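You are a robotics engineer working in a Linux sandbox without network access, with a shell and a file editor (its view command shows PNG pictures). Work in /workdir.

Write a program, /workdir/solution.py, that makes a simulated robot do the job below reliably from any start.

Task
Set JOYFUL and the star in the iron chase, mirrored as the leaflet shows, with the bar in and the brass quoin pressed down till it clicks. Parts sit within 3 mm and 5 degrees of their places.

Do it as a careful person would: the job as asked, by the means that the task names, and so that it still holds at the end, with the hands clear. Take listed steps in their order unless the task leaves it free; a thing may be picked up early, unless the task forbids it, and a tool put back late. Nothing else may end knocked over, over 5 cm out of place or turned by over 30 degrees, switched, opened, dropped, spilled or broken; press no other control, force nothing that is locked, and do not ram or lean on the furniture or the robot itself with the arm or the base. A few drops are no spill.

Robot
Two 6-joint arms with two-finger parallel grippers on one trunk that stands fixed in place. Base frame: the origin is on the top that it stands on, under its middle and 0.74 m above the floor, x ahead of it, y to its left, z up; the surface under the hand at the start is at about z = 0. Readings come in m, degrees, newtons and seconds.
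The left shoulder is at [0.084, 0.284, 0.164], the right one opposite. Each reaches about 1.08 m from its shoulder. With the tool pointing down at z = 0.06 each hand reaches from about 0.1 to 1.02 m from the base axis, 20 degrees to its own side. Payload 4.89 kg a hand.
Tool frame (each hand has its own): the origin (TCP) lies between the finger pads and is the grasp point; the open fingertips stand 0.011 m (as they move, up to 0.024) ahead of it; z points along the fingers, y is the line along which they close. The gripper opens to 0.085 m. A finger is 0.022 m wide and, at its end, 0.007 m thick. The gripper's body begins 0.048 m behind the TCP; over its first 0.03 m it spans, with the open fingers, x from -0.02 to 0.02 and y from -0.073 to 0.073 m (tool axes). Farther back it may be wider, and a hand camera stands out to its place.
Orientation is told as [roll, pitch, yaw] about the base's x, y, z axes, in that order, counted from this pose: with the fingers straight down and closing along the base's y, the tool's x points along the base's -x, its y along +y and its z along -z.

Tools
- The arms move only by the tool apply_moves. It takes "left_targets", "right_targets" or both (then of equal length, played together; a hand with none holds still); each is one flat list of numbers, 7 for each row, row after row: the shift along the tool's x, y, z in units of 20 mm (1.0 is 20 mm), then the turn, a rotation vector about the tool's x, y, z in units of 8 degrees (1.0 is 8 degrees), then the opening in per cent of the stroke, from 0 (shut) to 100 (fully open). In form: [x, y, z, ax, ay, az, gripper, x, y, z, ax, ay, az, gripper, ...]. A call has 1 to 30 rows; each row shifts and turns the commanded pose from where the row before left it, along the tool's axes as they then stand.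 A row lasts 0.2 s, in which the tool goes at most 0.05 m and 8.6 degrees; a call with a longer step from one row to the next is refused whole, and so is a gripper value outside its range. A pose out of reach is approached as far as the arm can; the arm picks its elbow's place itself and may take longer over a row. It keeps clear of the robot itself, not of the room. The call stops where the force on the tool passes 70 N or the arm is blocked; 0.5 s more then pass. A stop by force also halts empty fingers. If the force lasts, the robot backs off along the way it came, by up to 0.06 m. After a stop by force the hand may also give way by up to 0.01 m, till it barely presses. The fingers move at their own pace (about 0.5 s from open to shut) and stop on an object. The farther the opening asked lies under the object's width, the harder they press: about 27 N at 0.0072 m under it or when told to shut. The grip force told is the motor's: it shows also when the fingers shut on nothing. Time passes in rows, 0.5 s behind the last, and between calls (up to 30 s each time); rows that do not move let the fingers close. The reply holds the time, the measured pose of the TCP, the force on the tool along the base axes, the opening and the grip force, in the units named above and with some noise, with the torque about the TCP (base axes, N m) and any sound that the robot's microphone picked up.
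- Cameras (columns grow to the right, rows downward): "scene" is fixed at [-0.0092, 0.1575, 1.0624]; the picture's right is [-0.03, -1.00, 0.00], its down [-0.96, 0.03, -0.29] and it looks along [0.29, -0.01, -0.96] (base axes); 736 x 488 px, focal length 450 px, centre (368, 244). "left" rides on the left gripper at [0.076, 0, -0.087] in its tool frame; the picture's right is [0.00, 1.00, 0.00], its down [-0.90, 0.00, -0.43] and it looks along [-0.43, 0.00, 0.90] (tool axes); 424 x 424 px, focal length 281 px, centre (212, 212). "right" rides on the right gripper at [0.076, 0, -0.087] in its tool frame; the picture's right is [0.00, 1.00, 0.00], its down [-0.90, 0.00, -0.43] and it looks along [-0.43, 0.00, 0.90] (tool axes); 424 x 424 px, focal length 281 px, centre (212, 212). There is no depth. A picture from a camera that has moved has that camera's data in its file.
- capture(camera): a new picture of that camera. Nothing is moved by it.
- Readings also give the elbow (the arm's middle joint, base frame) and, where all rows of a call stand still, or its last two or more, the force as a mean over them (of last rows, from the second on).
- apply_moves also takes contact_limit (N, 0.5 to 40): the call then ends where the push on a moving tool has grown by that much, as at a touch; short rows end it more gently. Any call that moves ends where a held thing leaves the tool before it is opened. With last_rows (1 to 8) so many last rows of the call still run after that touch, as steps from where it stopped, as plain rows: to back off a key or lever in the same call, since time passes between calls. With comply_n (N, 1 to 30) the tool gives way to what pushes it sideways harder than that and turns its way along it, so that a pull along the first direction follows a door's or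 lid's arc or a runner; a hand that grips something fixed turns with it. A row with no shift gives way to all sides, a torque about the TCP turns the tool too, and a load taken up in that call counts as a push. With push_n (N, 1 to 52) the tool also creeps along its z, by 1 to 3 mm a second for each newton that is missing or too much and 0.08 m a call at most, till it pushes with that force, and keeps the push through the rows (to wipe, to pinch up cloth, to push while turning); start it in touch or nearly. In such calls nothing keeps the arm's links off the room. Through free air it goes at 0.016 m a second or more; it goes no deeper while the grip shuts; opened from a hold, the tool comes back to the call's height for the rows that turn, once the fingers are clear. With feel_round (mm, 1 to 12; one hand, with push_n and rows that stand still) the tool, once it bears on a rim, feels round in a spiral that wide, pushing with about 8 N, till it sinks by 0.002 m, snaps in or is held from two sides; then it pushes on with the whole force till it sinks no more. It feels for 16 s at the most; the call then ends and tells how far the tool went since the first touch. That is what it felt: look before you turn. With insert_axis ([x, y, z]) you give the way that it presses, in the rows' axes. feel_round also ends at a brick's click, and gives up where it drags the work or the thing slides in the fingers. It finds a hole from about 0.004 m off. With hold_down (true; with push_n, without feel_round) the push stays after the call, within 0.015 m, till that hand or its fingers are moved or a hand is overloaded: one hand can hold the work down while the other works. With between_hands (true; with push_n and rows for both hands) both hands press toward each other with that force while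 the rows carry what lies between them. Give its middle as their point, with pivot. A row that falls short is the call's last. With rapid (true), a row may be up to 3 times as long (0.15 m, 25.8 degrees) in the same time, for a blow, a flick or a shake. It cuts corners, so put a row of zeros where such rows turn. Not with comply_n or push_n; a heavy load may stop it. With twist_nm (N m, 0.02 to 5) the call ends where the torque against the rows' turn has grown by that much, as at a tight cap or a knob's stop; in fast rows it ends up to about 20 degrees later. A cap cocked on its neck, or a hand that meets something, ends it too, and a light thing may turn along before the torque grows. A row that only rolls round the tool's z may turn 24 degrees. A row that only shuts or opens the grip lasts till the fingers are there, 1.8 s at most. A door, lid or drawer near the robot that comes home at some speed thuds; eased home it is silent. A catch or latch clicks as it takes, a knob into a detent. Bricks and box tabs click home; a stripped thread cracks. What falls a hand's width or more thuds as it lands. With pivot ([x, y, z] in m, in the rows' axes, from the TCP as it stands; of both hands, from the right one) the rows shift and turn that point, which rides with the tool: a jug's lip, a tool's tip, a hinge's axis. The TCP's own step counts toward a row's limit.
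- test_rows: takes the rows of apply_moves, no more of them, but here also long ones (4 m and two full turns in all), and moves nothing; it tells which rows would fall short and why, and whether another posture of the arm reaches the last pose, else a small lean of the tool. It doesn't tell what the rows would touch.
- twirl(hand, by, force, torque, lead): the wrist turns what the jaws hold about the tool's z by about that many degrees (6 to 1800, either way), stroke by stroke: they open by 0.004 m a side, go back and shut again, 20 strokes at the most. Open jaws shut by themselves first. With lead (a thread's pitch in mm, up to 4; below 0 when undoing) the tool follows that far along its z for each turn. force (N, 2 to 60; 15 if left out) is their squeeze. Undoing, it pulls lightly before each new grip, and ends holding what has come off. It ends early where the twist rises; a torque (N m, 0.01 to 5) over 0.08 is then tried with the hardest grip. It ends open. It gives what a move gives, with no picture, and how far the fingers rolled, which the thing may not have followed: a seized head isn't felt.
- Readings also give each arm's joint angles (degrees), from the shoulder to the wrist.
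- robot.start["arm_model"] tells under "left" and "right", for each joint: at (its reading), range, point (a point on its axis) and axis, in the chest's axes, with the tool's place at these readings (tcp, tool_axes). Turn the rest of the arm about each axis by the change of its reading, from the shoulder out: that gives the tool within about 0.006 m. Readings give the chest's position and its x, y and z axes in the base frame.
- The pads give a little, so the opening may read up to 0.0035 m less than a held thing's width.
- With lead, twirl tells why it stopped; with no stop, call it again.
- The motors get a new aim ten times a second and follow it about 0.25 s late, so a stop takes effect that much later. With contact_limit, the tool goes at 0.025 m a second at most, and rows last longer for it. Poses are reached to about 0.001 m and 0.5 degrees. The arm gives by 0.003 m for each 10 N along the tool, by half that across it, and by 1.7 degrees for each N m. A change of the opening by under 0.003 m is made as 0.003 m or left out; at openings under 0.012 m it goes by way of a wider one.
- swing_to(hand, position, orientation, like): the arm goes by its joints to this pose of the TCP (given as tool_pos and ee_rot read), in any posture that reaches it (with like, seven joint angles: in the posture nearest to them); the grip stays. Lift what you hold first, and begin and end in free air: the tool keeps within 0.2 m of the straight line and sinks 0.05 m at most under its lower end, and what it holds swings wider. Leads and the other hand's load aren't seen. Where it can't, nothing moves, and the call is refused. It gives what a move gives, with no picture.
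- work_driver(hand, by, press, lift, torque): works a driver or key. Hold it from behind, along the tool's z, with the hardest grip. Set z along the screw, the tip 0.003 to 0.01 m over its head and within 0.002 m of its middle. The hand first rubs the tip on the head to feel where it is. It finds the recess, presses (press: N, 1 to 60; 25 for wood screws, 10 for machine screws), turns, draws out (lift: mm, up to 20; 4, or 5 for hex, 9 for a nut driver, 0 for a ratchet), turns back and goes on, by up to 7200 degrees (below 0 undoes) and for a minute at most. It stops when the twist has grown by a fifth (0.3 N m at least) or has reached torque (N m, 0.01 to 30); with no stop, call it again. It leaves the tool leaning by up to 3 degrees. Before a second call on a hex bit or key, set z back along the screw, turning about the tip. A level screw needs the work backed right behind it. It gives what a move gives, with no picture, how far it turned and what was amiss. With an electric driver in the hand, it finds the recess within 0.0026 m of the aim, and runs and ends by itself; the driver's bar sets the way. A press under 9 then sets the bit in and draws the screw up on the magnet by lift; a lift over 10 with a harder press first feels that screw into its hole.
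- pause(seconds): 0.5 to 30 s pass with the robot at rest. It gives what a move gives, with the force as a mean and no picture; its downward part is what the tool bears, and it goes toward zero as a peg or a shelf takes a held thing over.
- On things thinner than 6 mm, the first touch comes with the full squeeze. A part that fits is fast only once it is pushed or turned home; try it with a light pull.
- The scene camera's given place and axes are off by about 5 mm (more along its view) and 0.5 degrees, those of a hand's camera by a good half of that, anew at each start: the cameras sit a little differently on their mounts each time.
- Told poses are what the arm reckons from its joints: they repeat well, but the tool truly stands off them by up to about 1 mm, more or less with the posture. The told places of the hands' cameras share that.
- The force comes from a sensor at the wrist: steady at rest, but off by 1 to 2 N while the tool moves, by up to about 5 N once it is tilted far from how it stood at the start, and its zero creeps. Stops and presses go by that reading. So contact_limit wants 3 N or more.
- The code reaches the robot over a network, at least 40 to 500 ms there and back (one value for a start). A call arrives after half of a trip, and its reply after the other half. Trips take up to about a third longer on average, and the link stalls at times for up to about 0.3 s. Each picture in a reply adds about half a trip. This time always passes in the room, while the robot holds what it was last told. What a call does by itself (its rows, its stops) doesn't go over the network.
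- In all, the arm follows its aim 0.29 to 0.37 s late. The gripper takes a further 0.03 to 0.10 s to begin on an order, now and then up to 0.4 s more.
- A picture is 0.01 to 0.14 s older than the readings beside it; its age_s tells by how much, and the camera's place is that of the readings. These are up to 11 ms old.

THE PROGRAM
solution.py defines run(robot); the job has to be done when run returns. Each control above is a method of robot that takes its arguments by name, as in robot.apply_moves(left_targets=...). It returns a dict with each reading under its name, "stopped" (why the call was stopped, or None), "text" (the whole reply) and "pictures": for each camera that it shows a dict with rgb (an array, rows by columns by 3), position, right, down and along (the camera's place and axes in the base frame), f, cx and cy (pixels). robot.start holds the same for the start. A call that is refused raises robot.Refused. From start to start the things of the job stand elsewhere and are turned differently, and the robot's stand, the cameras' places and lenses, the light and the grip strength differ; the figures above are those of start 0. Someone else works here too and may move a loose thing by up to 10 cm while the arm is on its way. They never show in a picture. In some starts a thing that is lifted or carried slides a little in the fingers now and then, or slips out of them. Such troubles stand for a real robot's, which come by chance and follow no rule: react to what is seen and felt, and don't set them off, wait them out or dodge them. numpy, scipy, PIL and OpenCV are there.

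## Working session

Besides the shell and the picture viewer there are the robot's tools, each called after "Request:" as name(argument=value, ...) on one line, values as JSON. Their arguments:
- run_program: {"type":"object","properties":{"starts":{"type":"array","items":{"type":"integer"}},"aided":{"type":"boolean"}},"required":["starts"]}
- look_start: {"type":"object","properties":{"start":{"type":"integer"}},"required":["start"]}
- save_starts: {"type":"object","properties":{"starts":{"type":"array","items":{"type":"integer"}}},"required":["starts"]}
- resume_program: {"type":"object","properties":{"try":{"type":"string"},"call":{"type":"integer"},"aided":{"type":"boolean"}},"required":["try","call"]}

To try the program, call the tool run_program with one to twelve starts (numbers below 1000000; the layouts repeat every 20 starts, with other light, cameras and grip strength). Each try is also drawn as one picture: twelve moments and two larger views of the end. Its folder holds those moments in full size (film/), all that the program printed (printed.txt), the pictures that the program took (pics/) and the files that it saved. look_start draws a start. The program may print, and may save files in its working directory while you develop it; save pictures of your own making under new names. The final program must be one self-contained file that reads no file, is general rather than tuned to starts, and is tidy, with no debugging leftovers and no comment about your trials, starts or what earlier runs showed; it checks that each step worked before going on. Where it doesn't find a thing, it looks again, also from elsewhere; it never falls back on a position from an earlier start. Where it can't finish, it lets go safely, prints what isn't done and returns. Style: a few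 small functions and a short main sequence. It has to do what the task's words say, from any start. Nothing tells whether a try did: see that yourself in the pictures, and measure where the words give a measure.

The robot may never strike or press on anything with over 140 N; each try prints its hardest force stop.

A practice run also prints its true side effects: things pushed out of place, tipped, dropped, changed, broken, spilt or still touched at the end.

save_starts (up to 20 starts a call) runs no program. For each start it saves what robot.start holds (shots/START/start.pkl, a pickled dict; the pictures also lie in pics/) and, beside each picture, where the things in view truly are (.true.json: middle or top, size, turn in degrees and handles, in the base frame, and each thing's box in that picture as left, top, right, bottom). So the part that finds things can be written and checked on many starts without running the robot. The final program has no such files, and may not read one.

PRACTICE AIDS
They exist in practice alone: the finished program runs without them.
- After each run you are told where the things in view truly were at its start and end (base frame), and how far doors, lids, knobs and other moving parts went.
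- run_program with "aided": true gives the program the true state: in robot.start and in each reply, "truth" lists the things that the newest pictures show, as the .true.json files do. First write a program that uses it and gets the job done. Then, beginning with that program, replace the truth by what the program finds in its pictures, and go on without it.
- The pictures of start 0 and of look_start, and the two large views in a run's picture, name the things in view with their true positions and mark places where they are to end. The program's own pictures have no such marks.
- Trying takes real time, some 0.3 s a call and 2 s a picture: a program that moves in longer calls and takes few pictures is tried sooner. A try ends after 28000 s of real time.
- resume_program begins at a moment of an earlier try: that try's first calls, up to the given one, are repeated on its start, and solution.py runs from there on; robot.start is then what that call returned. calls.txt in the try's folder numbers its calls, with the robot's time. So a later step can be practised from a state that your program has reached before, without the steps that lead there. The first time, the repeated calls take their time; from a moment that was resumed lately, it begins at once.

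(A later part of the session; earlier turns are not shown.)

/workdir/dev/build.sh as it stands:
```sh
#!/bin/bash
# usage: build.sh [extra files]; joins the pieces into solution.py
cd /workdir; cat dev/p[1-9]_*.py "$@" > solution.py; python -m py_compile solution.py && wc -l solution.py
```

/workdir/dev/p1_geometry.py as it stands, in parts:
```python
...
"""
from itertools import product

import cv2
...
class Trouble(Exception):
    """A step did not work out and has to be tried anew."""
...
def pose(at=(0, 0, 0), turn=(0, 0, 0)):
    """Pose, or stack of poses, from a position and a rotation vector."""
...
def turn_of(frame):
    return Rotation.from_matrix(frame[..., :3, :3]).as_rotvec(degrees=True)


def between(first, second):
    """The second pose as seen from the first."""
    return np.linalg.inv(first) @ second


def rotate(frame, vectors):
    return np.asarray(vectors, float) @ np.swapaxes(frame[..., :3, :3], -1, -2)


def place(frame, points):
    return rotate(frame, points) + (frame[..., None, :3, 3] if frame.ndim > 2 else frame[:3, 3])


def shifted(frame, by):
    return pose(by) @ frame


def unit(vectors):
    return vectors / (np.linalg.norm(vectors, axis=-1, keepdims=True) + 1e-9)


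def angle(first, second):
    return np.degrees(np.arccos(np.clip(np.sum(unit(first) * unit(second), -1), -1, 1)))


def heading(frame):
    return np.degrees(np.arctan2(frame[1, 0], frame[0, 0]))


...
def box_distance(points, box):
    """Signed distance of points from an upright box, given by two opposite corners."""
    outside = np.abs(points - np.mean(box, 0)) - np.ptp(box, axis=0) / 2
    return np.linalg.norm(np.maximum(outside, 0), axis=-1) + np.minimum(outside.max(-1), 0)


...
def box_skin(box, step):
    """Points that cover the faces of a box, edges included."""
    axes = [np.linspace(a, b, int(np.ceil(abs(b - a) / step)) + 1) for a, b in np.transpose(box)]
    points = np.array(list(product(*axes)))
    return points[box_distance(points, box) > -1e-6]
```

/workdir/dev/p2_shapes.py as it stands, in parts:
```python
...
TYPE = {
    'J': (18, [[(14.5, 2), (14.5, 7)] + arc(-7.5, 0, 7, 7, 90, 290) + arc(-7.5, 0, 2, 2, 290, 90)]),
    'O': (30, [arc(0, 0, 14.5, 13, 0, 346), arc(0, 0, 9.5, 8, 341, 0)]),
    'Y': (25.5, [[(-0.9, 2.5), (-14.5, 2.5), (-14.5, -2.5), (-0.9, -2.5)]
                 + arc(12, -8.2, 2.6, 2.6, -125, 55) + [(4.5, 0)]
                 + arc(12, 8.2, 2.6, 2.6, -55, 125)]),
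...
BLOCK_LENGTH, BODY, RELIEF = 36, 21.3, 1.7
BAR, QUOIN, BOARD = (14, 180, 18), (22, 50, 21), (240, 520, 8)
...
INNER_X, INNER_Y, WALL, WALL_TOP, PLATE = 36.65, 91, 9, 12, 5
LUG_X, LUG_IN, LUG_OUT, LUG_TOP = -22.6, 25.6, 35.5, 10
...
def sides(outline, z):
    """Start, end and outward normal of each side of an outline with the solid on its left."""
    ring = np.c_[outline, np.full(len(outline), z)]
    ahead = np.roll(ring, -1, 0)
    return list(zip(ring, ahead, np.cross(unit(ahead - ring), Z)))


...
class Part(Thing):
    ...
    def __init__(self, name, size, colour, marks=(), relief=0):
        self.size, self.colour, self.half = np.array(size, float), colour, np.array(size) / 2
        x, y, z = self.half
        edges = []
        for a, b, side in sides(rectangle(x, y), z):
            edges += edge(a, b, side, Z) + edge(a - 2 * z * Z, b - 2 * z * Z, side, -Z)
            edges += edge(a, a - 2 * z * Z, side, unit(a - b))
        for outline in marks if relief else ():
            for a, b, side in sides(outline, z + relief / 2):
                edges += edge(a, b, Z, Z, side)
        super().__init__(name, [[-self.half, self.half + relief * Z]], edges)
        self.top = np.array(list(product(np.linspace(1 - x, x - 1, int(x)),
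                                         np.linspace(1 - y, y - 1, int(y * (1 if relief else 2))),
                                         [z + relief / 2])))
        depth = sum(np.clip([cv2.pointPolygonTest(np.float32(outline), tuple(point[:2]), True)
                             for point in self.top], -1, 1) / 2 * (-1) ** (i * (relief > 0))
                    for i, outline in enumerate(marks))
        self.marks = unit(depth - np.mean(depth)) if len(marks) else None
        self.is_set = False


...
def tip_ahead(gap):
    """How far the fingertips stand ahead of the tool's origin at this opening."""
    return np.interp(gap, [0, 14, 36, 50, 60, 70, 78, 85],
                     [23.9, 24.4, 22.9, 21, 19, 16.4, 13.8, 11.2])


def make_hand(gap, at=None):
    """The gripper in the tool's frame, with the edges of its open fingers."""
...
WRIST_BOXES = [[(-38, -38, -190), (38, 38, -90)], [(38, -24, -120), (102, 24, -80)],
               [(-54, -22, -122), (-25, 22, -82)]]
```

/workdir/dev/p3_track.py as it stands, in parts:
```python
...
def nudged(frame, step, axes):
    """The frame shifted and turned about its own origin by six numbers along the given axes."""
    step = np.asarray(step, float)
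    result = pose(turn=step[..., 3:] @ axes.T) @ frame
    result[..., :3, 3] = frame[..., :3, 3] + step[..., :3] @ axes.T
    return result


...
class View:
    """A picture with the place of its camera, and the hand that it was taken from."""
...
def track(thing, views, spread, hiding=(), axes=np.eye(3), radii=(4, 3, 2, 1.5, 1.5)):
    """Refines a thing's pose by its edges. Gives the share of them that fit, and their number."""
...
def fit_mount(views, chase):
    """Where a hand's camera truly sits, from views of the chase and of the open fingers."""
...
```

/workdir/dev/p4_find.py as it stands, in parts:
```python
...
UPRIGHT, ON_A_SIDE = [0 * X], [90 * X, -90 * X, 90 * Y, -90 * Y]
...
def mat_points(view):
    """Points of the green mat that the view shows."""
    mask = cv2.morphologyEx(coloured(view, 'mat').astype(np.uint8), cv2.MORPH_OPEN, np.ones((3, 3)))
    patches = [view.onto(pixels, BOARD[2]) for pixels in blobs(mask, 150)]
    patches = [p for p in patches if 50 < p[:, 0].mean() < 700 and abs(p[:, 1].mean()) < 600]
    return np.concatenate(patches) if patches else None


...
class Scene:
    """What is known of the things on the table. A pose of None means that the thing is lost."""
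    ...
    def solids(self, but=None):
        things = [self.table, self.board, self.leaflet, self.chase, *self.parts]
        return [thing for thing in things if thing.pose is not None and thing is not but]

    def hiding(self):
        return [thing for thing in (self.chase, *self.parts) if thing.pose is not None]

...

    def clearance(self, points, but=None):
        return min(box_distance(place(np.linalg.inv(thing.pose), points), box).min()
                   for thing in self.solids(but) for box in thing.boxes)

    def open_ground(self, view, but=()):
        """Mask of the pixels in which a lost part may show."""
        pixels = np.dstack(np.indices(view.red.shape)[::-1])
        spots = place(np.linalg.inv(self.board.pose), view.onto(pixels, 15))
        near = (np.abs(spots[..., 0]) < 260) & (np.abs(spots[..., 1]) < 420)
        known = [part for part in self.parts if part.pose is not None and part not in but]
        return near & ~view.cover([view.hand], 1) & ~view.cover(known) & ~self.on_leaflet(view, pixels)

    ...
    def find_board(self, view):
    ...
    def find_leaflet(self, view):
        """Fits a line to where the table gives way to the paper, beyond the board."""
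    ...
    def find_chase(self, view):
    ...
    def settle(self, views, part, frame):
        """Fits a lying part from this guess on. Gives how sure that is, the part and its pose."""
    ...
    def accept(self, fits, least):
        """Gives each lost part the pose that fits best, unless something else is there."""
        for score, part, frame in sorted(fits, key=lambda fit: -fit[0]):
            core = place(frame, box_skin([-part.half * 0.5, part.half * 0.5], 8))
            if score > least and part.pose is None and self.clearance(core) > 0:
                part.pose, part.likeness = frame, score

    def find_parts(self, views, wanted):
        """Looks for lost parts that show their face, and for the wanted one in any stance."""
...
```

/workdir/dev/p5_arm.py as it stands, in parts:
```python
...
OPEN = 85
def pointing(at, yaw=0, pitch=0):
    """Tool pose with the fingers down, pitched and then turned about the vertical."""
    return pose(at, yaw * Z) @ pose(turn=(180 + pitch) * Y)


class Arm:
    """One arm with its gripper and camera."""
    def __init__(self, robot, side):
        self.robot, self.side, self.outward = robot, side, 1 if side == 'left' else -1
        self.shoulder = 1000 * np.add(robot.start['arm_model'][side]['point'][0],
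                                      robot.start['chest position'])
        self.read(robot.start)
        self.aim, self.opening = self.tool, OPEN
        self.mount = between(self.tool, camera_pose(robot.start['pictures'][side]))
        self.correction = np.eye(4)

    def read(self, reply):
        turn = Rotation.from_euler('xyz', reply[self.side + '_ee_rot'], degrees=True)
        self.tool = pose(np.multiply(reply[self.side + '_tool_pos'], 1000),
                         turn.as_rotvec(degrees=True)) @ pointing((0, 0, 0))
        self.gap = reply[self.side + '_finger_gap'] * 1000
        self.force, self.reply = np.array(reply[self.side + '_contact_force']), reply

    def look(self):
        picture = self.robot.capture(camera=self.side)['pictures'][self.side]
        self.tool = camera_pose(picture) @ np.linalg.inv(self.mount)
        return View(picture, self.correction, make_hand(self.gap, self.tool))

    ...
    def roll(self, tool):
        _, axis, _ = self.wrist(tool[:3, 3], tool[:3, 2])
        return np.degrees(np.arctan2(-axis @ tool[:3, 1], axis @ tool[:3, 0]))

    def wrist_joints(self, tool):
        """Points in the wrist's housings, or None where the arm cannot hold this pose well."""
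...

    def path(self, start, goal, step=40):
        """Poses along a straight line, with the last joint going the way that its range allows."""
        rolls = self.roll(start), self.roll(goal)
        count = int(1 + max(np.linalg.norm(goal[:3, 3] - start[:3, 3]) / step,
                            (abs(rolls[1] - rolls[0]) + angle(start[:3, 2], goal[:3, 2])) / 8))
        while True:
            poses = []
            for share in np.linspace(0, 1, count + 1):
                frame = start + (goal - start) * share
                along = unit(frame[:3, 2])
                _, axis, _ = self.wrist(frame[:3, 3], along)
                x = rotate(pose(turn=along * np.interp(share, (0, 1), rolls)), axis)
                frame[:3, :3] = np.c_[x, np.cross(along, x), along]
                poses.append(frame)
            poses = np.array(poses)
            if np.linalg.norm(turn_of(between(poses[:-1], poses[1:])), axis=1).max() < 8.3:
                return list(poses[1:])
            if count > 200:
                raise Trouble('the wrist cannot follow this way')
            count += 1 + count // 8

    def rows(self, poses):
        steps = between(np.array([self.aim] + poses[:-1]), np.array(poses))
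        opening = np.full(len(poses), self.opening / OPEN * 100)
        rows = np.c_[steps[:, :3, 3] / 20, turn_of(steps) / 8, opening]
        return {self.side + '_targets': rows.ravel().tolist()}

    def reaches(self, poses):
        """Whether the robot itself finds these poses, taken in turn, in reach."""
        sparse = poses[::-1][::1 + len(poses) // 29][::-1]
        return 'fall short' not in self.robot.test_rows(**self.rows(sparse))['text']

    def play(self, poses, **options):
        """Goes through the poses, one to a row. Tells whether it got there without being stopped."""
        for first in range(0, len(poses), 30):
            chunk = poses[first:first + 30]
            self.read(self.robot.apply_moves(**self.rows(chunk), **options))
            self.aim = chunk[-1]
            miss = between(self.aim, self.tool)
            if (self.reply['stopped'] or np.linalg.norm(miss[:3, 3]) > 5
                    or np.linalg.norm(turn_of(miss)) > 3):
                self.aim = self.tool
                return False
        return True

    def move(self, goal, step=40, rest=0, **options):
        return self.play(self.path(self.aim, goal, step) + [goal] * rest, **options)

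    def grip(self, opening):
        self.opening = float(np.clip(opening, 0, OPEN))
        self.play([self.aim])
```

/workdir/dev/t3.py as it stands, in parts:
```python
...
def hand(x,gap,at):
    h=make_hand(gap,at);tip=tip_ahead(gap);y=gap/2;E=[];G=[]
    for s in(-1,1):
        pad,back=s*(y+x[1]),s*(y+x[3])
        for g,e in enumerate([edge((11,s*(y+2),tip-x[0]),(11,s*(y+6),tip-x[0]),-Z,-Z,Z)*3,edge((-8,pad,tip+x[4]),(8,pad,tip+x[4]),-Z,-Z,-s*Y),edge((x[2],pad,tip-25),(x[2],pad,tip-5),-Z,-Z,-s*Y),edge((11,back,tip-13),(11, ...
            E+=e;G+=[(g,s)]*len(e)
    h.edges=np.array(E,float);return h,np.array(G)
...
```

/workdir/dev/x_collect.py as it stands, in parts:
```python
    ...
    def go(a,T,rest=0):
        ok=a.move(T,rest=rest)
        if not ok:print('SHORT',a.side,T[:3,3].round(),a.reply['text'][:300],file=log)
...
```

```bash
cd /workdir && export OMP_NUM_THREADS=1 && python - <<'E'
s=open('dev/p1_geometry.py').read()
s=s.replace("from itertools import product\n","from collections import namedtuple\nfrom functools import lru_cache\nfrom itertools import product\n")
open('dev/p1_geometry.py','w').write(s)

s=open('dev/p2_shapes.py').read()
s=s.replace("""        self.is_set = False
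""","""        self.skin, self.seat = box_skin(self.boxes[0], 4), None
""")
open('dev/p2_shapes.py','w').write(s)

s=open('dev/p4_find.py').read()
a=s.index("    def clearance");b=s.index("    def open_ground")
s=s[:a]+'''    def clearance(self, points, but=None):
        """How far each point is from the nearest known thing."""
        local = [(place(np.linalg.inv(thing.pose), points), thing) for thing in self.solids(but)]
        return np.min([box_distance(at, box) for at, thing in local for box in thing.boxes], 0)

'''+s[b:]
s=s.replace("self.clearance(core) > 0","self.clearance(core).min() > 0")
open('dev/p4_find.py','w').write(s)

s=open('dev/p5_arm.py').read()
s=s.replace('''    def path(self, start, goal, step=40):
        """Poses along a straight line, with the last joint going the way that its range allows."""''','''    def path(self, start, goal, step=40, bow=0):
        """Poses along a line, with the last joint going the way that its range allows."""''')
s=s.replace("max(np.linalg.norm(goal[:3, 3] - start[:3, 3]) / step,","max((np.linalg.norm(goal[:3, 3] - start[:3, 3]) + 3 * abs(bow)) / step,")
s=s.replace("                frame = start + (goal - start) * share\n","                frame = shifted(start + (goal - start) * share, 4 * share * (1 - share) * bow * X)\n")
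s=s.replace('''            if np.linalg.norm(turn_of(between(poses[:-1], poses[1:])), axis=1).max() < 8.3:
                return list(poses[1:])
            if count > 200:
                raise Trouble('the wrist cannot follow this way')
''','''            turns = np.linalg.norm(turn_of(between(poses[:-1], poses[1:])), axis=1)
            if turns.max() < 8.3 or count > 90:
                return list(poses[1:])
''')
a=s.index("    def reaches")
s=s[:a]+'''    def reaches(self, poses):
        """Whether the robot itself finds these poses, taken in turn, in reach."""
        sparse = poses[::-1][::1 + len(poses) // 29][::-1]
        try:
            return 'fall short' not in self.robot.test_rows(**self.rows(sparse))['text']
        except self.robot.Refused:
            return False

    def play(self, poses, **options):
        """Goes through the poses, one to a row. Tells whether it got there without being stopped."""
        for first in range(0, len(poses), 30):
            chunk = poses[first:first + 30]
            try:
                self.read(self.robot.apply_moves(**self.rows(chunk), **options))
            except self.robot.Refused as refusal:
                raise Trouble(f'a move was refused: {refusal}')
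            self.aim = chunk[-1]
            miss = between(self.aim, self.tool)
            if (self.reply['stopped'] or np.linalg.norm(miss[:3, 3]) > 5
                    or np.linalg.norm(turn_of(miss)) > 3):
                self.aim = self.tool
                return False
        return True

    def move(self, goal, step=40, rest=0, **options):
        return self.play(self.path(self.aim, goal, step) + [goal] * rest, **options)

    def steer(self, goal, step=4, **options):
        """Moves to a pose, allowing for how far the tool now lags behind its aim."""
        return self.move(goal @ between(self.tool, self.aim), step, 1, **options)

    def grip(self, opening):
        self.opening = float(np.clip(opening, 0, OPEN))
        self.play([self.aim])
'''
open('dev/p5_arm.py','w').write(s)
E
cat > dev/p6_plan.py <<'E'


# ---------------------------------------------------------------- planning

# A way to hold a part: its pose in the tool's frame and its width between the pads.
Grasp = namedtuple('Grasp', 'hold width cost')
Transfer = namedtuple('Transfer', 'arm grasp opening goal')
APPROACH, HOVER, BAR_LEAN = 45, 32, 18


@lru_cache(None)
def hand_skin(gap):
    """Points on the hand in the tool's frame, and the margin that each is to keep."""
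    boxes = make_hand(gap).boxes + WRIST_BOXES
    points = np.concatenate([box_skin(box, 4 if box[1][2] > 0 else 14) for box in boxes])
    return points, np.clip((tip_ahead(gap) - 20 - points[:, 2]) / 8, 0, 10)


def grasps(part):
    """Ways to hold a part by two opposite faces, square on or aslant, by the rim or deeply."""
    for axis, sign, turn in product(range(3), (1, -1), range(0, 360, 15)):
        y, width = sign * np.eye(3)[axis], part.size[axis]
        z = rotate(pose(turn=turn * y), np.eye(3)[axis - 1])
        x, middle = np.cross(y, z), np.min(part.half / (np.abs(z) + 1e-9))
        for (depth, cost), shift in product(((min(middle, 20), 0), (7, 1), (5, 2)), (0, 2.5, -2.5)):
            tool = np.eye(4)
            tool[:3] = np.c_[x, y, z, z * (depth - middle - tip_ahead(width)) + x * shift]
            if width < 60:
                yield Grasp(np.linalg.inv(tool), width, cost + abs(shift) / 8)


def alike(part):
    """Turns after which a part looks as before."""
    if part.name == 'bar':
        return pose(turn=[0 * X, 180 * X, 180 * Y, 180 * Z])
    return pose(turn=[0 * Z, 180 * Z][:1 + (part.name in ('O', 'quoin'))])


def rolls_needed(part, frame):
    """How many quarter turns it takes to bring a part face up."""
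    return min(round(angle((frame @ turn)[:3, 2], Z) / 90) for turn in alike(part))


def place_in_chase(part):
    """Where a part belongs, in the frame of the chase."""
    widths = [width for width, _ in TYPE.values()]
    if part.name in TYPE:
        i = list(TYPE).index(part.name)
        y = sum(widths[:i]) + widths[i] / 2 - INNER_Y + 0.15 * (i + 1) + 0.9 * (part.name == 'star')
        return pose((INNER_X - BLOCK_LENGTH / 2 - 0.3, y, part.half[2]))
    bar_side = INNER_X - BLOCK_LENGTH - BAR[0]
    x = bar_side + BAR[0] / 2 if part.name == 'bar' else (bar_side - INNER_X) / 2
    return pose((x, 0, part.half[2]))


def release_in_chase(part):
    """Where a part is let go. The bar leans back, so that a finger has room beside the row."""
    if part.name != 'bar':
        return place_in_chase(part)
    return pose((LUG_X + 2.2, 0, 0), -BAR_LEAN * Y) @ pose(part.half * (1, 0, 1) + 3.2 * X * 0) @ pose() \
        if False else pose((LUG_X + 5.3, 0, 0), -BAR_LEAN * Y) @ pose(part.half * (1, 0, 1))


def backed(tool, by):
    return tool @ pose(-by * Z)


def raised(tool, height):
    return shifted(tool, max(0, height - tool[2, 3]) * Z)


class Planner:
    """Finds grasps, free spots and ways among the things of a scene."""

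    def __init__(self, scene):
        self.scene = scene

    def room(self, arm, tool, gaps, part=None):
        """How much room the hand has at a pose with these openings; below 0 it cannot be there."""
        joints = arm.wrist_joints(tool)
        if joints is None:
            return -1
        points, margins = map(np.concatenate, zip(*[hand_skin(round(gap)) for gap in gaps]))
        distances = self.scene.clearance(np.r_[place(tool, points), joints], part)
        return (distances - np.r_[margins, 72, 72, 72, 55]).min()

    def way(self, arm, start, goal, gap, part=None, hold=None):
        """Poses that lead up, across and down to the goal, as low as is free, or None."""
        def free(tool):
            return self.room(arm, tool, [gap], part) > 3 and (
                hold is None or self.scene.clearance(place(tool @ hold, part.skin), part).min() > 5)

        step = 35 if hold is None else 18
        for height, bow in product((0, 90, 115, 160, 230, 320, 400), (0, 50, -50, 120, -120)):
            first, last = raised(start, height), raised(goal, height)
            across = arm.path(first, last, step, bow)
            if len(across) < 90 and all(map(free, across[::-1])):
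                up = arm.path(start, first, step) + [first] * 2 if first[2, 3] > start[2, 3] else []
                down = [last] * 2 + arm.path(last, goal, step) if last[2, 3] > goal[2, 3] else []
                return up + across + down
        return None

    def spots(self, part, count=3):
        """The roomiest places on the board, where a part can be put down for a new grip."""
        grid = np.array(list(product(range(-60, 81, 20), range(-220, 221, 20), [200.])))
        points, found = place(self.scene.board.pose, grid), []
        things = [thing for thing in self.scene.hiding() if thing is not part]
        taken = np.concatenate([place(thing.pose, box_skin(thing.boxes[0], 10)) for thing in things])
        space = np.linalg.norm(points[:, None, :2] - taken[:, :2], axis=2).min(1)
        score = np.minimum(space, 65) - np.abs(points[:, 0] - 310) / 8 - np.abs(points[:, 1]) / 20
        for point in points[np.argsort(-score)]:
            if len(found) < count and all(np.linalg.norm(point - other) > 50 for other in found):
                found.append(point)
        return [point * (1, 1, 0) + BOARD[2] * Z for point in found]

    def rests(self, part, rolls):
        """Poses on free spots in which a part is so many quarter turns from face up."""
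        stances = pose(turn=(UPRIGHT, ON_A_SIDE, [180 * X])[rolls])
        for spot, stance, yaw in product(self.spots(part), stances, (0, 180, 90, -90)):
            frame = pose(spot, (heading(self.scene.board.pose) + yaw) * Z) @ stance
            frame = shifted(frame, -rotate(frame, part.skin)[:, 2].min() * Z)
            if (abs(frame[0, 2]) < 0.5 or part.name == 'bar') and \
                    self.scene.clearance(place(frame, part.skin) + 8 * Z, part).min() > 7:
                yield frame

    def transfers(self, arm, part, goals):
        """Ways for an arm to take a part to one of the goals, the better ones first."""
        options, found, openings = [], [], {}
        for (i, grasp), goal in product(enumerate(grasps(part)), goals):
            leans = [angle(frame[:3, :3] @ grasp.hold[2, :3], -Z) for frame in (part.pose, goal)]
            if max(leans) < 65:
                options.append((grasp.cost + sum(leans) / 15, i, grasp, goal))
        for cost, i, grasp, goal in sorted(options, key=lambda option: option[0]):
            while found and found[0][0] < cost:
                yield found.pop(0)[1]
            tool, end = (frame @ np.linalg.inv(grasp.hold) for frame in (part.pose, goal))
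            if i not in openings:
                openings[i] = self.opening(arm, tool, grasp.width, part)
            opening, room = openings[i]
            end_room = room > 0.5 and self.room(arm, end, [grasp.width], part)
            if end_room > 0.3:
                cost += max(0, 4 - room) + max(0, 2 - end_room) + (grasp.width + 14 - opening) / 6
                cost += abs(arm.roll(tool) - arm.roll(end)) / 300 + max(0, abs(arm.roll(end)) - 140) / 15
                found.append((cost, Transfer(arm, grasp, opening, goal)))
                found.sort(key=lambda item: item[0])
        yield from (transfer for _, transfer in found)

    def opening(self, arm, tool, width, part):
        """How wide the fingers can come down around a part, and the room that they then have."""
        for opening in (width + 14, width + 10, width + 7):
            room = self.room(arm, tool, [opening], part)
            if room > 3:
                break
        return opening, min(room, self.room(arm, tool, [width], part))
E
python - <<'E'
s=open('/workdir/dev/p6_plan.py').read()
a=s.index("    return pose((LUG_X + 2.2");b=s.index("def backed")
s=s[:a]+"    return pose((LUG_X + 5.3, 0, 0), -BAR_LEAN * Y) @ pose(part.half * (1, 0, 1))\n\n\n"+s[b:]
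open('/workdir/dev/p6_plan.py','w').write(s)
E
cat > dev/p7_work.py <<'E'


# ---------------------------------------------------------------- the work

# Where the tool stands over the chase, with yaw and pitch, while its camera is measured.
MOUNT_VIEWS = [((0, 45, 90), -90, 0), ((40, -20, 70), 0, 20), ((0, 45, 90), 0, 0),
               ((0, -45, 90), 90, 0), ((10, 0, 110), 45, 10), ((10, 0, 110), -45, 10)]


def note(*args):
    pass


class Worker:
    """Both arms at work on a scene. One of them moves while the other is parked."""

    def __init__(self, robot):
        self.robot, self.scene = robot, Scene()
        self.planner = Planner(self.scene)
        self.arms = [Arm(robot, side) for side in ('right', 'left')]
        self.held, self.hold, self.views, self.surveys = None, None, [], 0

    @property
    def arm(self):
        return self.arms[0]

    # ------------------------------------------------------------ moving

    def try_travel(self, goal):
        """Goes to a pose if there is a free way within reach."""
        gap = self.arm.gap if self.held else self.arm.opening
        way = self.planner.way(self.arm, self.arm.aim, goal, gap, self.held, self.hold)
        if way is None or not self.arm.reaches(way):
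            note('no way', self.arm.side, goal[:3, 3], way is None)
            return False
        if not self.arm.play(way + [goal] * 2):
            raise Trouble(f'the {self.arm.side} arm was stopped on its way')
        return True

    def travel(self, goal):
        if not self.try_travel(goal):
            raise Trouble(f'the {self.arm.side} arm finds no free way')

    def use(self, arm):
        if arm is not self.arm:
            self.travel(self.arm.parking)
            self.arms.reverse()

    # ------------------------------------------------------------ looking

    def look_down(self, offset):
        """A view from high over this point of the board, or None where the arm cannot get there."""
        for back, height in ((0, 385), (40, 370), (90, 340)):
            eye = self.scene.board.pose[:3, 3] + (offset[0] - back, offset[1], height)
            tool = pointing((0, 0, 0), 0, 25)
            tool = shifted(tool, eye - (tool @ self.arm.mount)[:3, 3])
            if self.planner.room(self.arm, tool, [OPEN]) > 3 and self.try_travel(tool):
                return self.arm.look()
        return None

    def find_workplace(self):
        """Raises both arms out of the way and finds board, leaflet and chase."""
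        scene = self.scene
        for arm in self.arms:
            if not (arm.move(raised(arm.aim, 400)) and arm.move(arm.parking)):
                raise Trouble(f'the {arm.side} arm cannot be raised')
        mat = mat_points(View(self.robot.capture(camera='scene')['pictures']['scene']))
        if mat is None:
            raise Trouble('the board is not to be seen')
        scene.board.pose = pose(np.percentile(mat, [2, 98], axis=0).mean(0))
        for arm, ahead in product(self.arms[:], (110, 80, 130)):
            self.use(arm)
            view = self.look_down((ahead, 0))
            if view and scene.find_board(view) and scene.find_leaflet(view) and scene.find_chase(view):
                return
        raise Trouble('board, leaflet and chase are not all to be seen')

    def measure_camera(self, arm):
        """Finds how the camera sits on a hand, by looking at the chase from several sides."""
        self.use(arm)
        chase, views = self.scene.chase, []
        for at, yaw, pitch in MOUNT_VIEWS:
            if len(views) < 4 and self.try_travel(pointing(chase.pose[:3, 3] + at, yaw, pitch)):
                views.append(arm.look())
        correction, quality = fit_mount(views, chase) if len(views) > 2 else (None, 0)
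        note('mount', arm.side, quality, chase.pose[:3, 3], heading(chase.pose))
        if quality < 0.6:
            chase.pose = None
            raise Trouble(f'the {arm.side} camera could not be measured')
        arm.correction, arm.measured = correction, True

    def survey(self, wanted):
        """Looks over the whole board from above, with the other arm too if need be."""
        scene, views, self.views = self.scene, self.views, []
        for part in scene.parts:
            part.pose = None if part.seat is None else part.pose
        for arm in self.arms[:]:
            self.use(arm)
            arm.grip(OPEN)
            self.surveys += 1
            ahead = (110, 60, 10)[self.surveys % 3 - 1]
            fresh = [view for side in (170, 0, -170)
                     for view in [self.look_down((ahead, side * arm.outward))] if view]
            fresh.sort(key=lambda view: abs(view.eye[1] - scene.board.pose[1, 3]))
            views = fresh + views
            if fresh:
                scene.review(fresh)
                scene.find_parts(views, [wanted])
            note('survey', *[f'{p.name}:{p.pose[:3, 3].round()}{heading(p.pose):.0f}/{angle(p.pose[:3, 2], Z):.0f}/{getattr(p, "likeness", 0):.2f}' for p in scene.parts if p.pose is not None and p.seat is None])
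            if wanted.pose is not None:
                return
        raise Trouble(f'{wanted.name} is not to be seen')

    def measure(self, chase=True):
        """Measures in one picture how the part sits in the fingers, and where the chase is."""
        view, part, scene = self.arm.look(), self.held, self.scene
        part.pose = self.arm.tool @ self.hold
        if chase:
            scene.follow_chase([view])
        fit = fit_in_hand(view, part, scene.hiding())
        note('in hand', part.name, 'fit %.2f' % fit, 'moved', (between(self.arm.tool, part.pose) - self.hold)[:3, 3], turn_of(between(self.arm.tool @ self.hold, part.pose)))
        if fit < 0.4:
            raise Trouble(f'{part.name} cannot be made out in the fingers')
        self.hold = between(self.arm.tool, part.pose)

    # ------------------------------------------------------------ handling

    def tool_for(self, frame):
        return frame @ np.linalg.inv(self.hold)

    def plan(self, part, goals):
        """The best transfer of a part to one of the goals that an arm really can make, or None."""
        for arm in self.arms[:]:
            for _, transfer in zip(range(4), self.planner.transfers(arm, part, goals)):
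                self.use(arm)
                hold, width, _ = transfer.grasp
                tool, end = (frame @ np.linalg.inv(hold) for frame in (part.pose, transfer.goal))
                there = self.planner.way(arm, arm.aim, backed(tool, APPROACH), transfer.opening)
                over = there and self.planner.way(arm, shifted(tool, HOVER * Z),
                                                  shifted(end, HOVER * Z), width, part, hold)
                if over and arm.reaches(there + [tool] * 3 + over + [end]):
                    return transfer
                note('plan rejected', arm.side, tool[:3, 3], there is None, over is None)
        return None

    def pick(self, part, transfer):
        arm, (hold, width, _) = self.arm, transfer.grasp
        arm.grip(transfer.opening)
        self.travel(backed(part.pose @ np.linalg.inv(hold), APPROACH))
        self.views = [arm.look()]
        before = part.pose
        if not self.scene.confirm(self.views, part):
            raise Trouble(f'{part.name} does not lie where it was seen')
        self.views, part.seat, tool = [], None, part.pose @ np.linalg.inv(hold)
        note('pick', part.name, arm.side, 'hold', hold[:3, 3], 'lean %.0f' % angle(tool[:3, 2], -Z), 'open', transfer.opening, 'like %.2f' % part.likeness, 'moved', (part.pose - before)[:3, 3], turn_of(between(before, part.pose)))
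        if not (arm.move(backed(tool, 22), 8, 1) and arm.steer(tool, 3, contact_limit=6)):
            raise Trouble(f'the fingers touched something beside {part.name}')
        arm.grip(0)
        note('gap', arm.gap, width)
        self.held, self.hold = part, squared(between(arm.tool, part.pose))
        if not -4 < arm.gap - width < 1.5:
            self.let_go(transfer.opening)
            raise Trouble(f'the fingers did not close on {part.name}')
        if not arm.move(shifted(arm.aim, HOVER * Z), 8):
            raise Trouble(f'{part.name} did not come up')

    def let_go(self, opening):
        """Opens the fingers and draws them back."""
        self.held.pose, self.held, self.hold = self.arm.tool @ self.hold, None, None
        self.arm.grip(opening)
        self.arm.move(backed(self.arm.aim, APPROACH), 8, 2)

    def lay(self, goal):
        """Puts the held part down on a free spot."""
        self.travel(self.tool_for(shifted(goal, HOVER * Z)))
        self.measure(chase=False)
        self.arm.steer(self.tool_for(shifted(goal, 5 * Z)), contact_limit=5)
        self.arm.steer(self.tool_for(shifted(goal, -1.5 * Z)), 1, contact_limit=4)
        self.let_go(self.arm.gap + 12)

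    def entry(self, target, height):
        """The pose at this height over a target that leaves the held part most room, in the chase."""
        part, scene = self.held, self.scene
        fingers = place(np.linalg.inv(self.hold), hand_skin(round(self.arm.gap))[0])
        points = place(shifted(target, max(height, 4) * Z), np.r_[part.skin, fingers])
        points = place(scene.chase.pose, points[points[:, 2] < BODY + 4])
        best = np.zeros(3)
        for step in (1.2, 0.4, 0.15):
            shifts = best + step * np.array(list(product(range(-2, 3), range(-2, 3), [0])))
            scores = [np.mean(np.exp(-3 * np.minimum(scene.clearance(points + shift, part), 2)))
                      for shift in rotate(scene.chase.pose, shifts)]
            best = shifts[np.argmin(np.log(scores) + 0.02 * np.sum(shifts ** 2, 1))]
        return shifted(target, best + height * Z)

    def steer_part(self, frame, step=2, **options):
        """Brings the held part to a pose in the chase. Tells whether nothing was in its way."""
        before = self.arm.force[2]
        free = self.arm.steer(self.tool_for(self.scene.chase.pose @ frame), step, **options)
        now = between(self.scene.chase.pose, self.arm.tool @ self.hold)
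        note('  steer', frame[:3, 3], 'err', (now - frame)[:3, 3], turn_of(between(frame, now)), 'F', self.arm.force, self.arm.reply['stopped'])
        return free and self.arm.force[2] - before < 3

    def enter(self, target):
        """Lowers the held part, by sight, between what is in the chase until it is near the floor."""
        self.measure()
        high = self.entry(target, 13)
        for height in (HOVER - 3, HOVER - 7):
            self.steer_part(shifted(high, (height - 13) * Z))
        if not self.steer_part(shifted(high, 3 * Z), contact_limit=4):
            return False
        self.measure()
        low = self.entry(target, 1.2)
        for height in (15, 14, 13):
            self.steer_part(shifted(low, (height - 1.2) * Z), 1, contact_limit=6)
        if self.held.name == 'quoin':
            self.steer_part(shifted(low, 6 * Z), 1, contact_limit=4)
            return between(self.scene.chase.pose, self.arm.tool @ self.hold)[2, 3] < target[2, 3] + 8.5
        return self.steer_part(low, 1.5, contact_limit=4)

    def insert(self, target):
        """Takes the held part to its place in the chase and lets it go there."""
        part = self.held
        self.travel(self.tool_for(self.scene.chase.pose @ shifted(target, HOVER * Z)))
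        for _ in range(3):
            if self.enter(target):
                break
            self.arm.move(raised(self.arm.aim, self.tool_for(self.scene.chase.pose @ target)[2, 3] + HOVER), 5, 2)
        else:
            raise Trouble(f'{part.name} does not go into its place')
        if part.name == 'quoin':
            self.steer_part(target, 0.7, contact_limit=6)
        elif part.name == 'bar':
            self.steer_part(shifted(target, 0.3 * Z), 1)
        else:
            for height in (1, 0.3, -0.3):
                self.steer_part(shifted(target, height * Z), 1)
        self.let_go(self.arm.gap + (6 if part.name == 'bar' else 10))
        self.scene.check_seat([self.arm.look()], part)

    def advance(self, part):
        """Moves a part into the chase, or else to where it can be gripped better."""
        rolls = rolls_needed(part, part.pose)
        if rolls == 0:
            turns = [turn for turn in alike(part) if (part.pose @ turn)[2, 2] > 0]
            part.pose = part.pose @ turns[0]
            targets = [release_in_chase(part) @ turn for turn in alike(part) if turn[2, 2] > 0]
            transfer = self.plan(part, [self.scene.chase.pose @ target for target in targets])
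            if transfer:
                target = between(self.scene.chase.pose, transfer.goal)
                self.pick(part, transfer)
                return self.insert(target)
        for fewer in range(max(rolls - 1, 0), rolls + 1):
            goals = [goal for goal in self.planner.rests(part, fewer)
                     if fewer < rolls or np.linalg.norm((goal - part.pose)[:3, 3]) > 25]
            transfer = self.plan(part, goals)
            if transfer:
                self.pick(part, transfer)
                return self.lay(transfer.goal)
        raise Trouble(f'there is no way to grip {part.name}')

    def stand_over(self, frames, gap):
        """Brings an empty hand over the first of these tool poses that has room. Gives that pose."""
        for arm, frame in product(self.arms[:], frames):
            tool = self.scene.chase.pose @ frame
            if self.planner.room(arm, tool, [gap]) > 0.5:
                self.use(arm)
                arm.grip(gap)
                if self.try_travel(backed(tool, HOVER)):
                    return frame
        raise Trouble('no hand can get to the chase')

    def close_up(self, bar):
        """Squeezes bar and row against the far wall, so that the quoin has room."""
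        near, far = INNER_X - BLOCK_LENGTH - BAR[0], INNER_X + WALL
        frame = self.stand_over([pointing(((near + far) / 2, y, 8.5 + tip_ahead(78)), yaw)
                                 for y in (0, 10, -10) for yaw in (90, -90)], 78)
        arm, scene = self.arm, self.scene
        scene.follow_chase([arm.look()])
        arm.steer(backed(scene.chase.pose @ frame, 18))
        if not arm.steer(scene.chase.pose @ frame, 2, contact_limit=5):
            raise Trouble('the fingers do not get down beside the bar')
        for opening in (70, 64, far - near - 4):
            arm.grip(opening)
            note('squeeze', arm.gap, arm.force, arm.reply[arm.side + '_grip_force'])
        squeezed = arm.gap
        arm.grip(72)
        arm.move(backed(arm.aim, APPROACH), 6, 2)
        bar.pose = scene.chase.pose @ place_in_chase(bar)
        scene.check_seat([arm.look()], bar)
        if squeezed > far - near + 1:
            raise Trouble('the bar does not close up to the row')

    def press(self, quoin):
        """Presses on the quoin with shut fingers. Tells whether it clicked."""
        top = place_in_chase(quoin)[:3, 3] + (-1, 0, quoin.half[2] + tip_ahead(0))
        frame = self.stand_over([pointing(top + 10 * Z, yaw) for yaw in (0, 180, 90, -90)], 0)
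        arm, tool = self.arm, self.scene.chase.pose @ shifted(frame, -10 * Z)
        arm.steer(backed(tool, 10))
        for depth in np.arange(-8, 14, 1.):
            arm.move(backed(tool, -depth), 1)
            note('press', depth, between(self.scene.chase.pose, arm.tool)[2, 3] - tip_ahead(0), arm.force, arm.reply['text'][:0], [l for l in arm.reply['text'].split('\n') if 'ound' in l or 'lick' in l])
            if arm.force[2] > 45:
                break
        arm.move(backed(tool, APPROACH), 6)
        arm.grip(OPEN)
        self.scene.check_seat([arm.look()], quoin)
        return True
E
python - <<'E'
s=open('/workdir/dev/p5_arm.py').read()
s=s.replace("        self.correction = np.eye(4)\n","        self.correction, self.measured = np.eye(4), False\n        self.parking = pointing((560, self.outward * 286, 450))\n")
open('/workdir/dev/p5_arm.py','w').write(s)
s=open('/workdir/dev/p3_track.py').read()
s+='''

def squared(hold):
    """A part's pose in the tool's frame once the pads have centred it and turned it flat to them."""
    face = hold[:3, np.abs(hold[1, :3]).argmax()]
    face = face * np.sign(face[1])
    return nudged(hold, np.r_[0, -hold[1, 3], 0, unit(np.cross(face, Y)) * angle(face, Y)], np.eye(3))


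def fit_in_hand(view, part, hiding):
    """Refines the pose of a held part, which may have slid between the pads. Gives the fit."""
    start, axes, fits = part.pose, view.hand.pose[:3, :3], []
    for x, z, turn in sorted(product((0, -4, 4), (0, 4), (0, -12, 12)), key=np.count_nonzero):
        part.pose = nudged(start, (x, 0, z, 0, turn, 0), axes)
        track(part, [view], (2, 0.3, 1.5, 0.5, 4, 0.5), hiding, axes, (6, 4, 3, 2))
        fit, count = track(part, [view], (1, 0.3, 0.7, 0.4, 2, 0.4), hiding, axes, (2, 1.5, 1.5))
        fits.append((fit * (count > 15), part.pose))
        if fit > 0.75:
            break
    fit, part.pose = max(fits, key=lambda item: item[0])
    return fit
'''
open('/workdir/dev/p3_track.py','w').write(s)
s=open('/workdir/dev/p4_find.py').read()
s+='''
    def confirm(self, views, part):
        """Refines the pose of a lying part from near by. Tells whether it is there at all."""
        part.likeness, _, frame = self.settle(views, part, part.pose)
        part.pose = frame if part.likeness > 0.4 else None
        return part.pose is not None

    def follow_chase(self, views):
        """Refines the pose of the chase and takes along what is set in it."""
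        before = self.chase.pose
        for radii in ((7, 5, 3), (3, 2, 1.5)):
            fit, count = track(self.chase, views, (3, 3, 0.3, 0.02, 0.02, 1.5), self.hiding(), radii=radii)
            for part in self.parts:
                if part.seat is not None:
                    part.pose = self.chase.pose @ part.seat
        note('chase fit %.2f' % fit, count, self.chase.pose[:3, 3], '%.2f' % heading(self.chase.pose), 'moved', (self.chase.pose - before)[:3, 3])
        if fit < 0.4 or count < 30:
            raise Trouble('the chase is not where it was')

    def check_seat(self, views, part):
        """Measures where a part sits in the chase."""
        self.follow_chase(views)
        fit, count = track(part, views, (2, 2, 1, 2, 2, 2), self.hiding(), radii=(5, 3, 2, 1.5))
        part.seat = between(self.chase.pose, part.pose)
        note('SEAT', part.name, 'fit %.2f' % fit, count, (part.seat - place_in_chase(part))[:3, 3], turn_of(part.seat))

    def review(self, views):
        pass
'''
open('/workdir/dev/p4_find.py','w').write(s)
E
cat > dev/x_run.py <<'E'


def note(*args):
    import time
    with open('log.txt', 'a') as f, np.printoptions(precision=2, suppress=True, linewidth=250):
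        print('%4.0f' % (time.time() - T0), *args, file=f)


def run(robot):
    import time
    global T0
    T0 = time.time()
    worker = Worker(robot)
    scene = worker.scene
    worker.find_workplace()
    for arm in worker.arms[::-1]:
        worker.measure_camera(arm)
    for part in scene.parts:
        while part.seat is None:
            if part.pose is None:
                worker.survey(part)
            worker.advance(part)
        if part.name == 'bar':
            worker.close_up(part)
    worker.press(part)
E
bash dev/build.sh dev/x_run.py
```

```text
1327 solution.py
```

Request:
run_program(starts=[1])

```text
start 1: the program crashed; ended at 136 s after 95 calls; force stops 0; side effects: forme o is still touched; picture: runs/010_start1/film.png
truly, at the start (base frame, m): letter j block middle [0.366, 0.07, 0.02], turned 32.0 degrees; letter o block middle [0.227, -0.286, 0.02], turned -90.0 degrees; letter y block middle [0.139, 0.092, 0.018], turned -123.0 degrees; letter f block middle [0.322, -0.321, 0.02], turned 59.0 degrees; letter u block middle [0.135, 0.029, 0.017], turned 80.0 degrees; letter l block middle [0.362, -0.242, 0.02], turned 66.0 degrees; star block middle [0.308, 0.01, 0.02], turned 107.0 degrees; spacing bar middle [0.329, -0.125, 0.017], turned -61.0 degrees; brass quoin middle [0.358, 0.01, 0.019], turned 80.0 degrees; greeting in type leaflet middle [0.538, -0.1, 0.133], turned -95.0 degrees; envelope pack middle [0.57, 0.365, 0.01], turned -83.0 degrees
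truly, at the end (base frame, m): letter j block middle [0.233, -0.206, 0.025], turned -90.0 degrees; letter o block middle [0.232, -0.184, 0.056], turned -90.0 degrees; letter y block middle [0.139, 0.092, 0.018], turned -123.0 degrees; letter f block middle [0.322, -0.321, 0.02], turned 59.0 degrees; letter u block middle [0.134, 0.029, 0.017], turned 80.0 degrees; letter l block middle [0.362, -0.242, 0.02], turned 66.0 degrees; star block middle [0.308, 0.01, 0.02], turned 107.0 degrees; spacing bar middle [0.329, -0.125, 0.017], turned -61.0 degrees; brass quoin middle [0.358, 0.01, 0.019], turned 80.0 degrees; iron chase middle [0.215, -0.125, 0.017], turned -90.0 degrees; letterpress board middle [0.265, -0.125, 0.004], turned -90.0 degrees; greeting in type leaflet middle [0.538, -0.1, 0.133], turned -95.0 degrees; envelope pack middle [0.57, 0.365, 0.01], turned -83.0 degrees
Traceback (most recent call last):
  File "solution.py", line 1324, in run
    worker.advance(part)
    ~~~~~~~~~~~~~~^^^^^^
  File "solution.py", line 1246, in advance
    return self.insert(target)
           ~~~~~~~~~~~^^^^^^^^
  File "solution.py", line 1220, in insert
    if self.enter(target):
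       ~~~~~~~~~~^^^^^^^^
  File "solution.py", line 1200, in enter
    self.measure()
    ~~~~~~~~~~~~^^
  File "solution.py", line 1114, in measure
    scene.follow_chase([view])
    ~~~~~~~~~~~~~~~~~~^^^^^^^^
  File "solution.py", line 713, in follow_chase
    raise Trouble('the chase is not where it was')
<run_path>.Trouble: the chase is not where it was
```

```bash
cd /workdir && cat runs/010_start1/log.txt; ls runs/010_start1/pics | grep png; wc -l dev/p*.py
```

```text
  19 mount left 0.7947932618683001 [ 215.27 -125.71   13.08] -0.11428004773268935
  29 mount right 0.8409387222946545 [ 214.88 -125.62   13.75] -0.2642407636039628
  37 survey J:[366.  68.  18.]122/0/0.86 O:[ 227. -288.   21.]180/0/0.86 Y:[139.  91.  17.]-36/21/0.64 F:[ 321. -323.   21.]149/0/0.88 U:[135.  27.  16.]170/19/0.62 L:[ 362. -244.   20.]156/0/0.92 star:[308.   8.  19.]-163/0/0.85 bar:[ 329. -127.   20.]29/0/0.87 quoin:[358.   8.  19.]170/0/0.89
  42 pick J right hold [-0.    0.   27.78] lean 0 open 32.0 like 0.86 moved [-0.66  0.31  1.35] [-0.01 -0.11  0.07]
  44 gap 18.1 18.0
  49 chase fit 0.86 90 [ 214.75 -124.75   13.77] -0.23 moved [-0.12  0.86  0.02]
  49 in hand J fit 0.71 moved [-1.21 -0.    0.34] [ 0.08 -0.64 -0.23]
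  50   steer [ 16.9  -80.25  39.65] err [-0.34  0.17  0.19] [ 0.08  0.03 -0.2 ] F [-0.2  0.   0. ] None
  51   steer [ 16.9  -80.25  35.65] err [-0.04  0.08 -0.31] [0.08 0.03 0.3 ] F [ 0.2  0.3 -0.2] None
  52   steer [ 16.9  -80.25  26.65] err [ 0.21  0.37 -0.21] [ 0.08 -0.07 -0.2 ] F [-0.2 -0.3  0. ] None
  53 chase fit 0.86 76 [ 215.01 -124.69   13.62] -0.25 moved [ 0.26  0.06 -0.14]
  53 in hand J fit 0.71 moved [ 0.1  -0.01 -0.18] [ 0.   -0.02 -0.05]
  54   steer [ 16.6  -80.    25.65] err [ 0.29 -0.28  0.02] [-0.42 -0.09  0.29] F [0.1 0.6 0. ] None
  55   steer [ 16.6  -80.    24.65] err [0.09 0.05 0.22] [ 0.28 -0.08 -0.23] F [ 0.3 -0.4 -0.2] None
  56   steer [ 16.6  -80.    23.65] err [ 0.39 -0.13 -0.08] [-0.32 -0.09  0.28] F [ 0.4 -0.2  0.5] None
  57   steer [ 16.6  -80.    11.85] err [-0.85 -0.31 -0.08] [ 0.18  0.02 -0.23] F [-0.6 -0.8 -0.1] None
  58   steer [ 18.35 -81.85  11.65] err [0.   0.1  0.22] [ 0.28  0.02 -0.23] F [-0.1  0.6  0.2] None
  59   steer [ 18.35 -81.85  10.95] err [ 0.2   0.17 -0.18] [-0.22  0.01  0.28] F [-2.4  0.5  1.1] None
  60   steer [ 18.35 -81.85  10.35] err [0.2  0.06 0.42] [ 0.18  0.02 -0.03] F [-2.7  3.3  3. ] None
  63 chase fit 0.84 92 [ 215.03 -124.88   13.64] -0.24 moved [ 0.03 -0.19  0.02]
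  63 SEAT J fit 0.89 81 [0.29 0.27 0.17] [ 0.17 -0.98  0.06]
  66 pick O right hold [-2.5   0.   28.93] lean 15 open 50.0 like 0.83 moved [-0.33  0.55  0.54] [-0.09  0.   -0.29]
  69 gap 35.9 36.0
  72 chase fit 0.67 30 [ 214.63 -128.16   14.01] -0.13 moved [-0.41 -3.28  0.37]
  73 in hand O fit 0.69 moved [-0.68 -0.16  0.56] [-0.49  0.52  0.27]
  73   steer [ 16.9  -55.6   39.65] err [1.31 0.67 0.5 ] [-0.16  0.14 -0.21] F [ 0.  -0.3 -0.5] None
  74   steer [ 16.9  -55.6   35.65] err [ 0.06  0.11 -0.19] [-0.06 -0.44  0.33] F [-0.3 -0.1 -0.3] None
  76   steer [ 16.9  -55.6   26.65] err [0.39 0.46 5.8 ] [-0.16  0.04  0.16] F [-0.5  2.3  1.1] stopped in row 4 (right hand): the force on the tool changed by as much as was asked; the commanded pose now lies on the row's line, as far along as the tool got
  77 chase fit 0.73 26 [ 214.46 -128.16   14.35] 0.08 moved [-0.17 -0.    0.35]
000_left.png
000_right.png
000_scene.png
006_scene.png
009_right.png
013_right.png
016_right.png
022_left.png
026_left.png
030_left.png
033_left.png
039_right.png
043_right.png
047_right.png
051_right.png
056_right.png
059_right.png
063_right.png
069_right.png
078_right.png
083_right.png
095_right.png
101_right.png
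109_right.png
115_right.png
   88 dev/p1_geometry.py
  134 dev/p2_shapes.py
  193 dev/p3_track.py
  308 dev/p4_find.py
  119 dev/p5_arm.py
  153 dev/p6_plan.py
  307 dev/p7_work.py
 1302 total
```

```bash
cd /workdir && cat dev/mont.py; cd runs/010_start1/pics; python ../../../dev/mont.py /workdir/tmp/a.png 4 1 063_right.png 069_right.png 078_right.png 083_right.png 095_right.png 101_right.png 109_right.png 115_right.png
```

```text
import sys,cv2,numpy as np
out=sys.argv[1];cols=int(sys.argv[2]);sc=float(sys.argv[3]);fs=sys.argv[4:]
ims=[]
for f in fs:
    i=cv2.imread(f)
    if i.shape[0]==424: i=i[::-1,::-1].copy()
    i=cv2.resize(i,None,fx=sc,fy=sc,interpolation=cv2.INTER_CUBIC if sc>1 else cv2.INTER_AREA)
    cv2.putText(i,f.split('/')[-1][:-4],(3,14),0,.45,(0,255,255),1);ims.append(i)
h=max(i.shape[0] for i in ims);w=max(i.shape[1] for i in ims)
ims=[cv2.copyMakeBorder(i,0,h-i.shape[0],0,w-i.shape[1],0) for i in ims]
while len(ims)%cols: ims.append(ims[0]*0)
cv2.imwrite(out,np.vstack([np.hstack(ims[r:r+cols]) for r in range(0,len(ims),cols)]))
```

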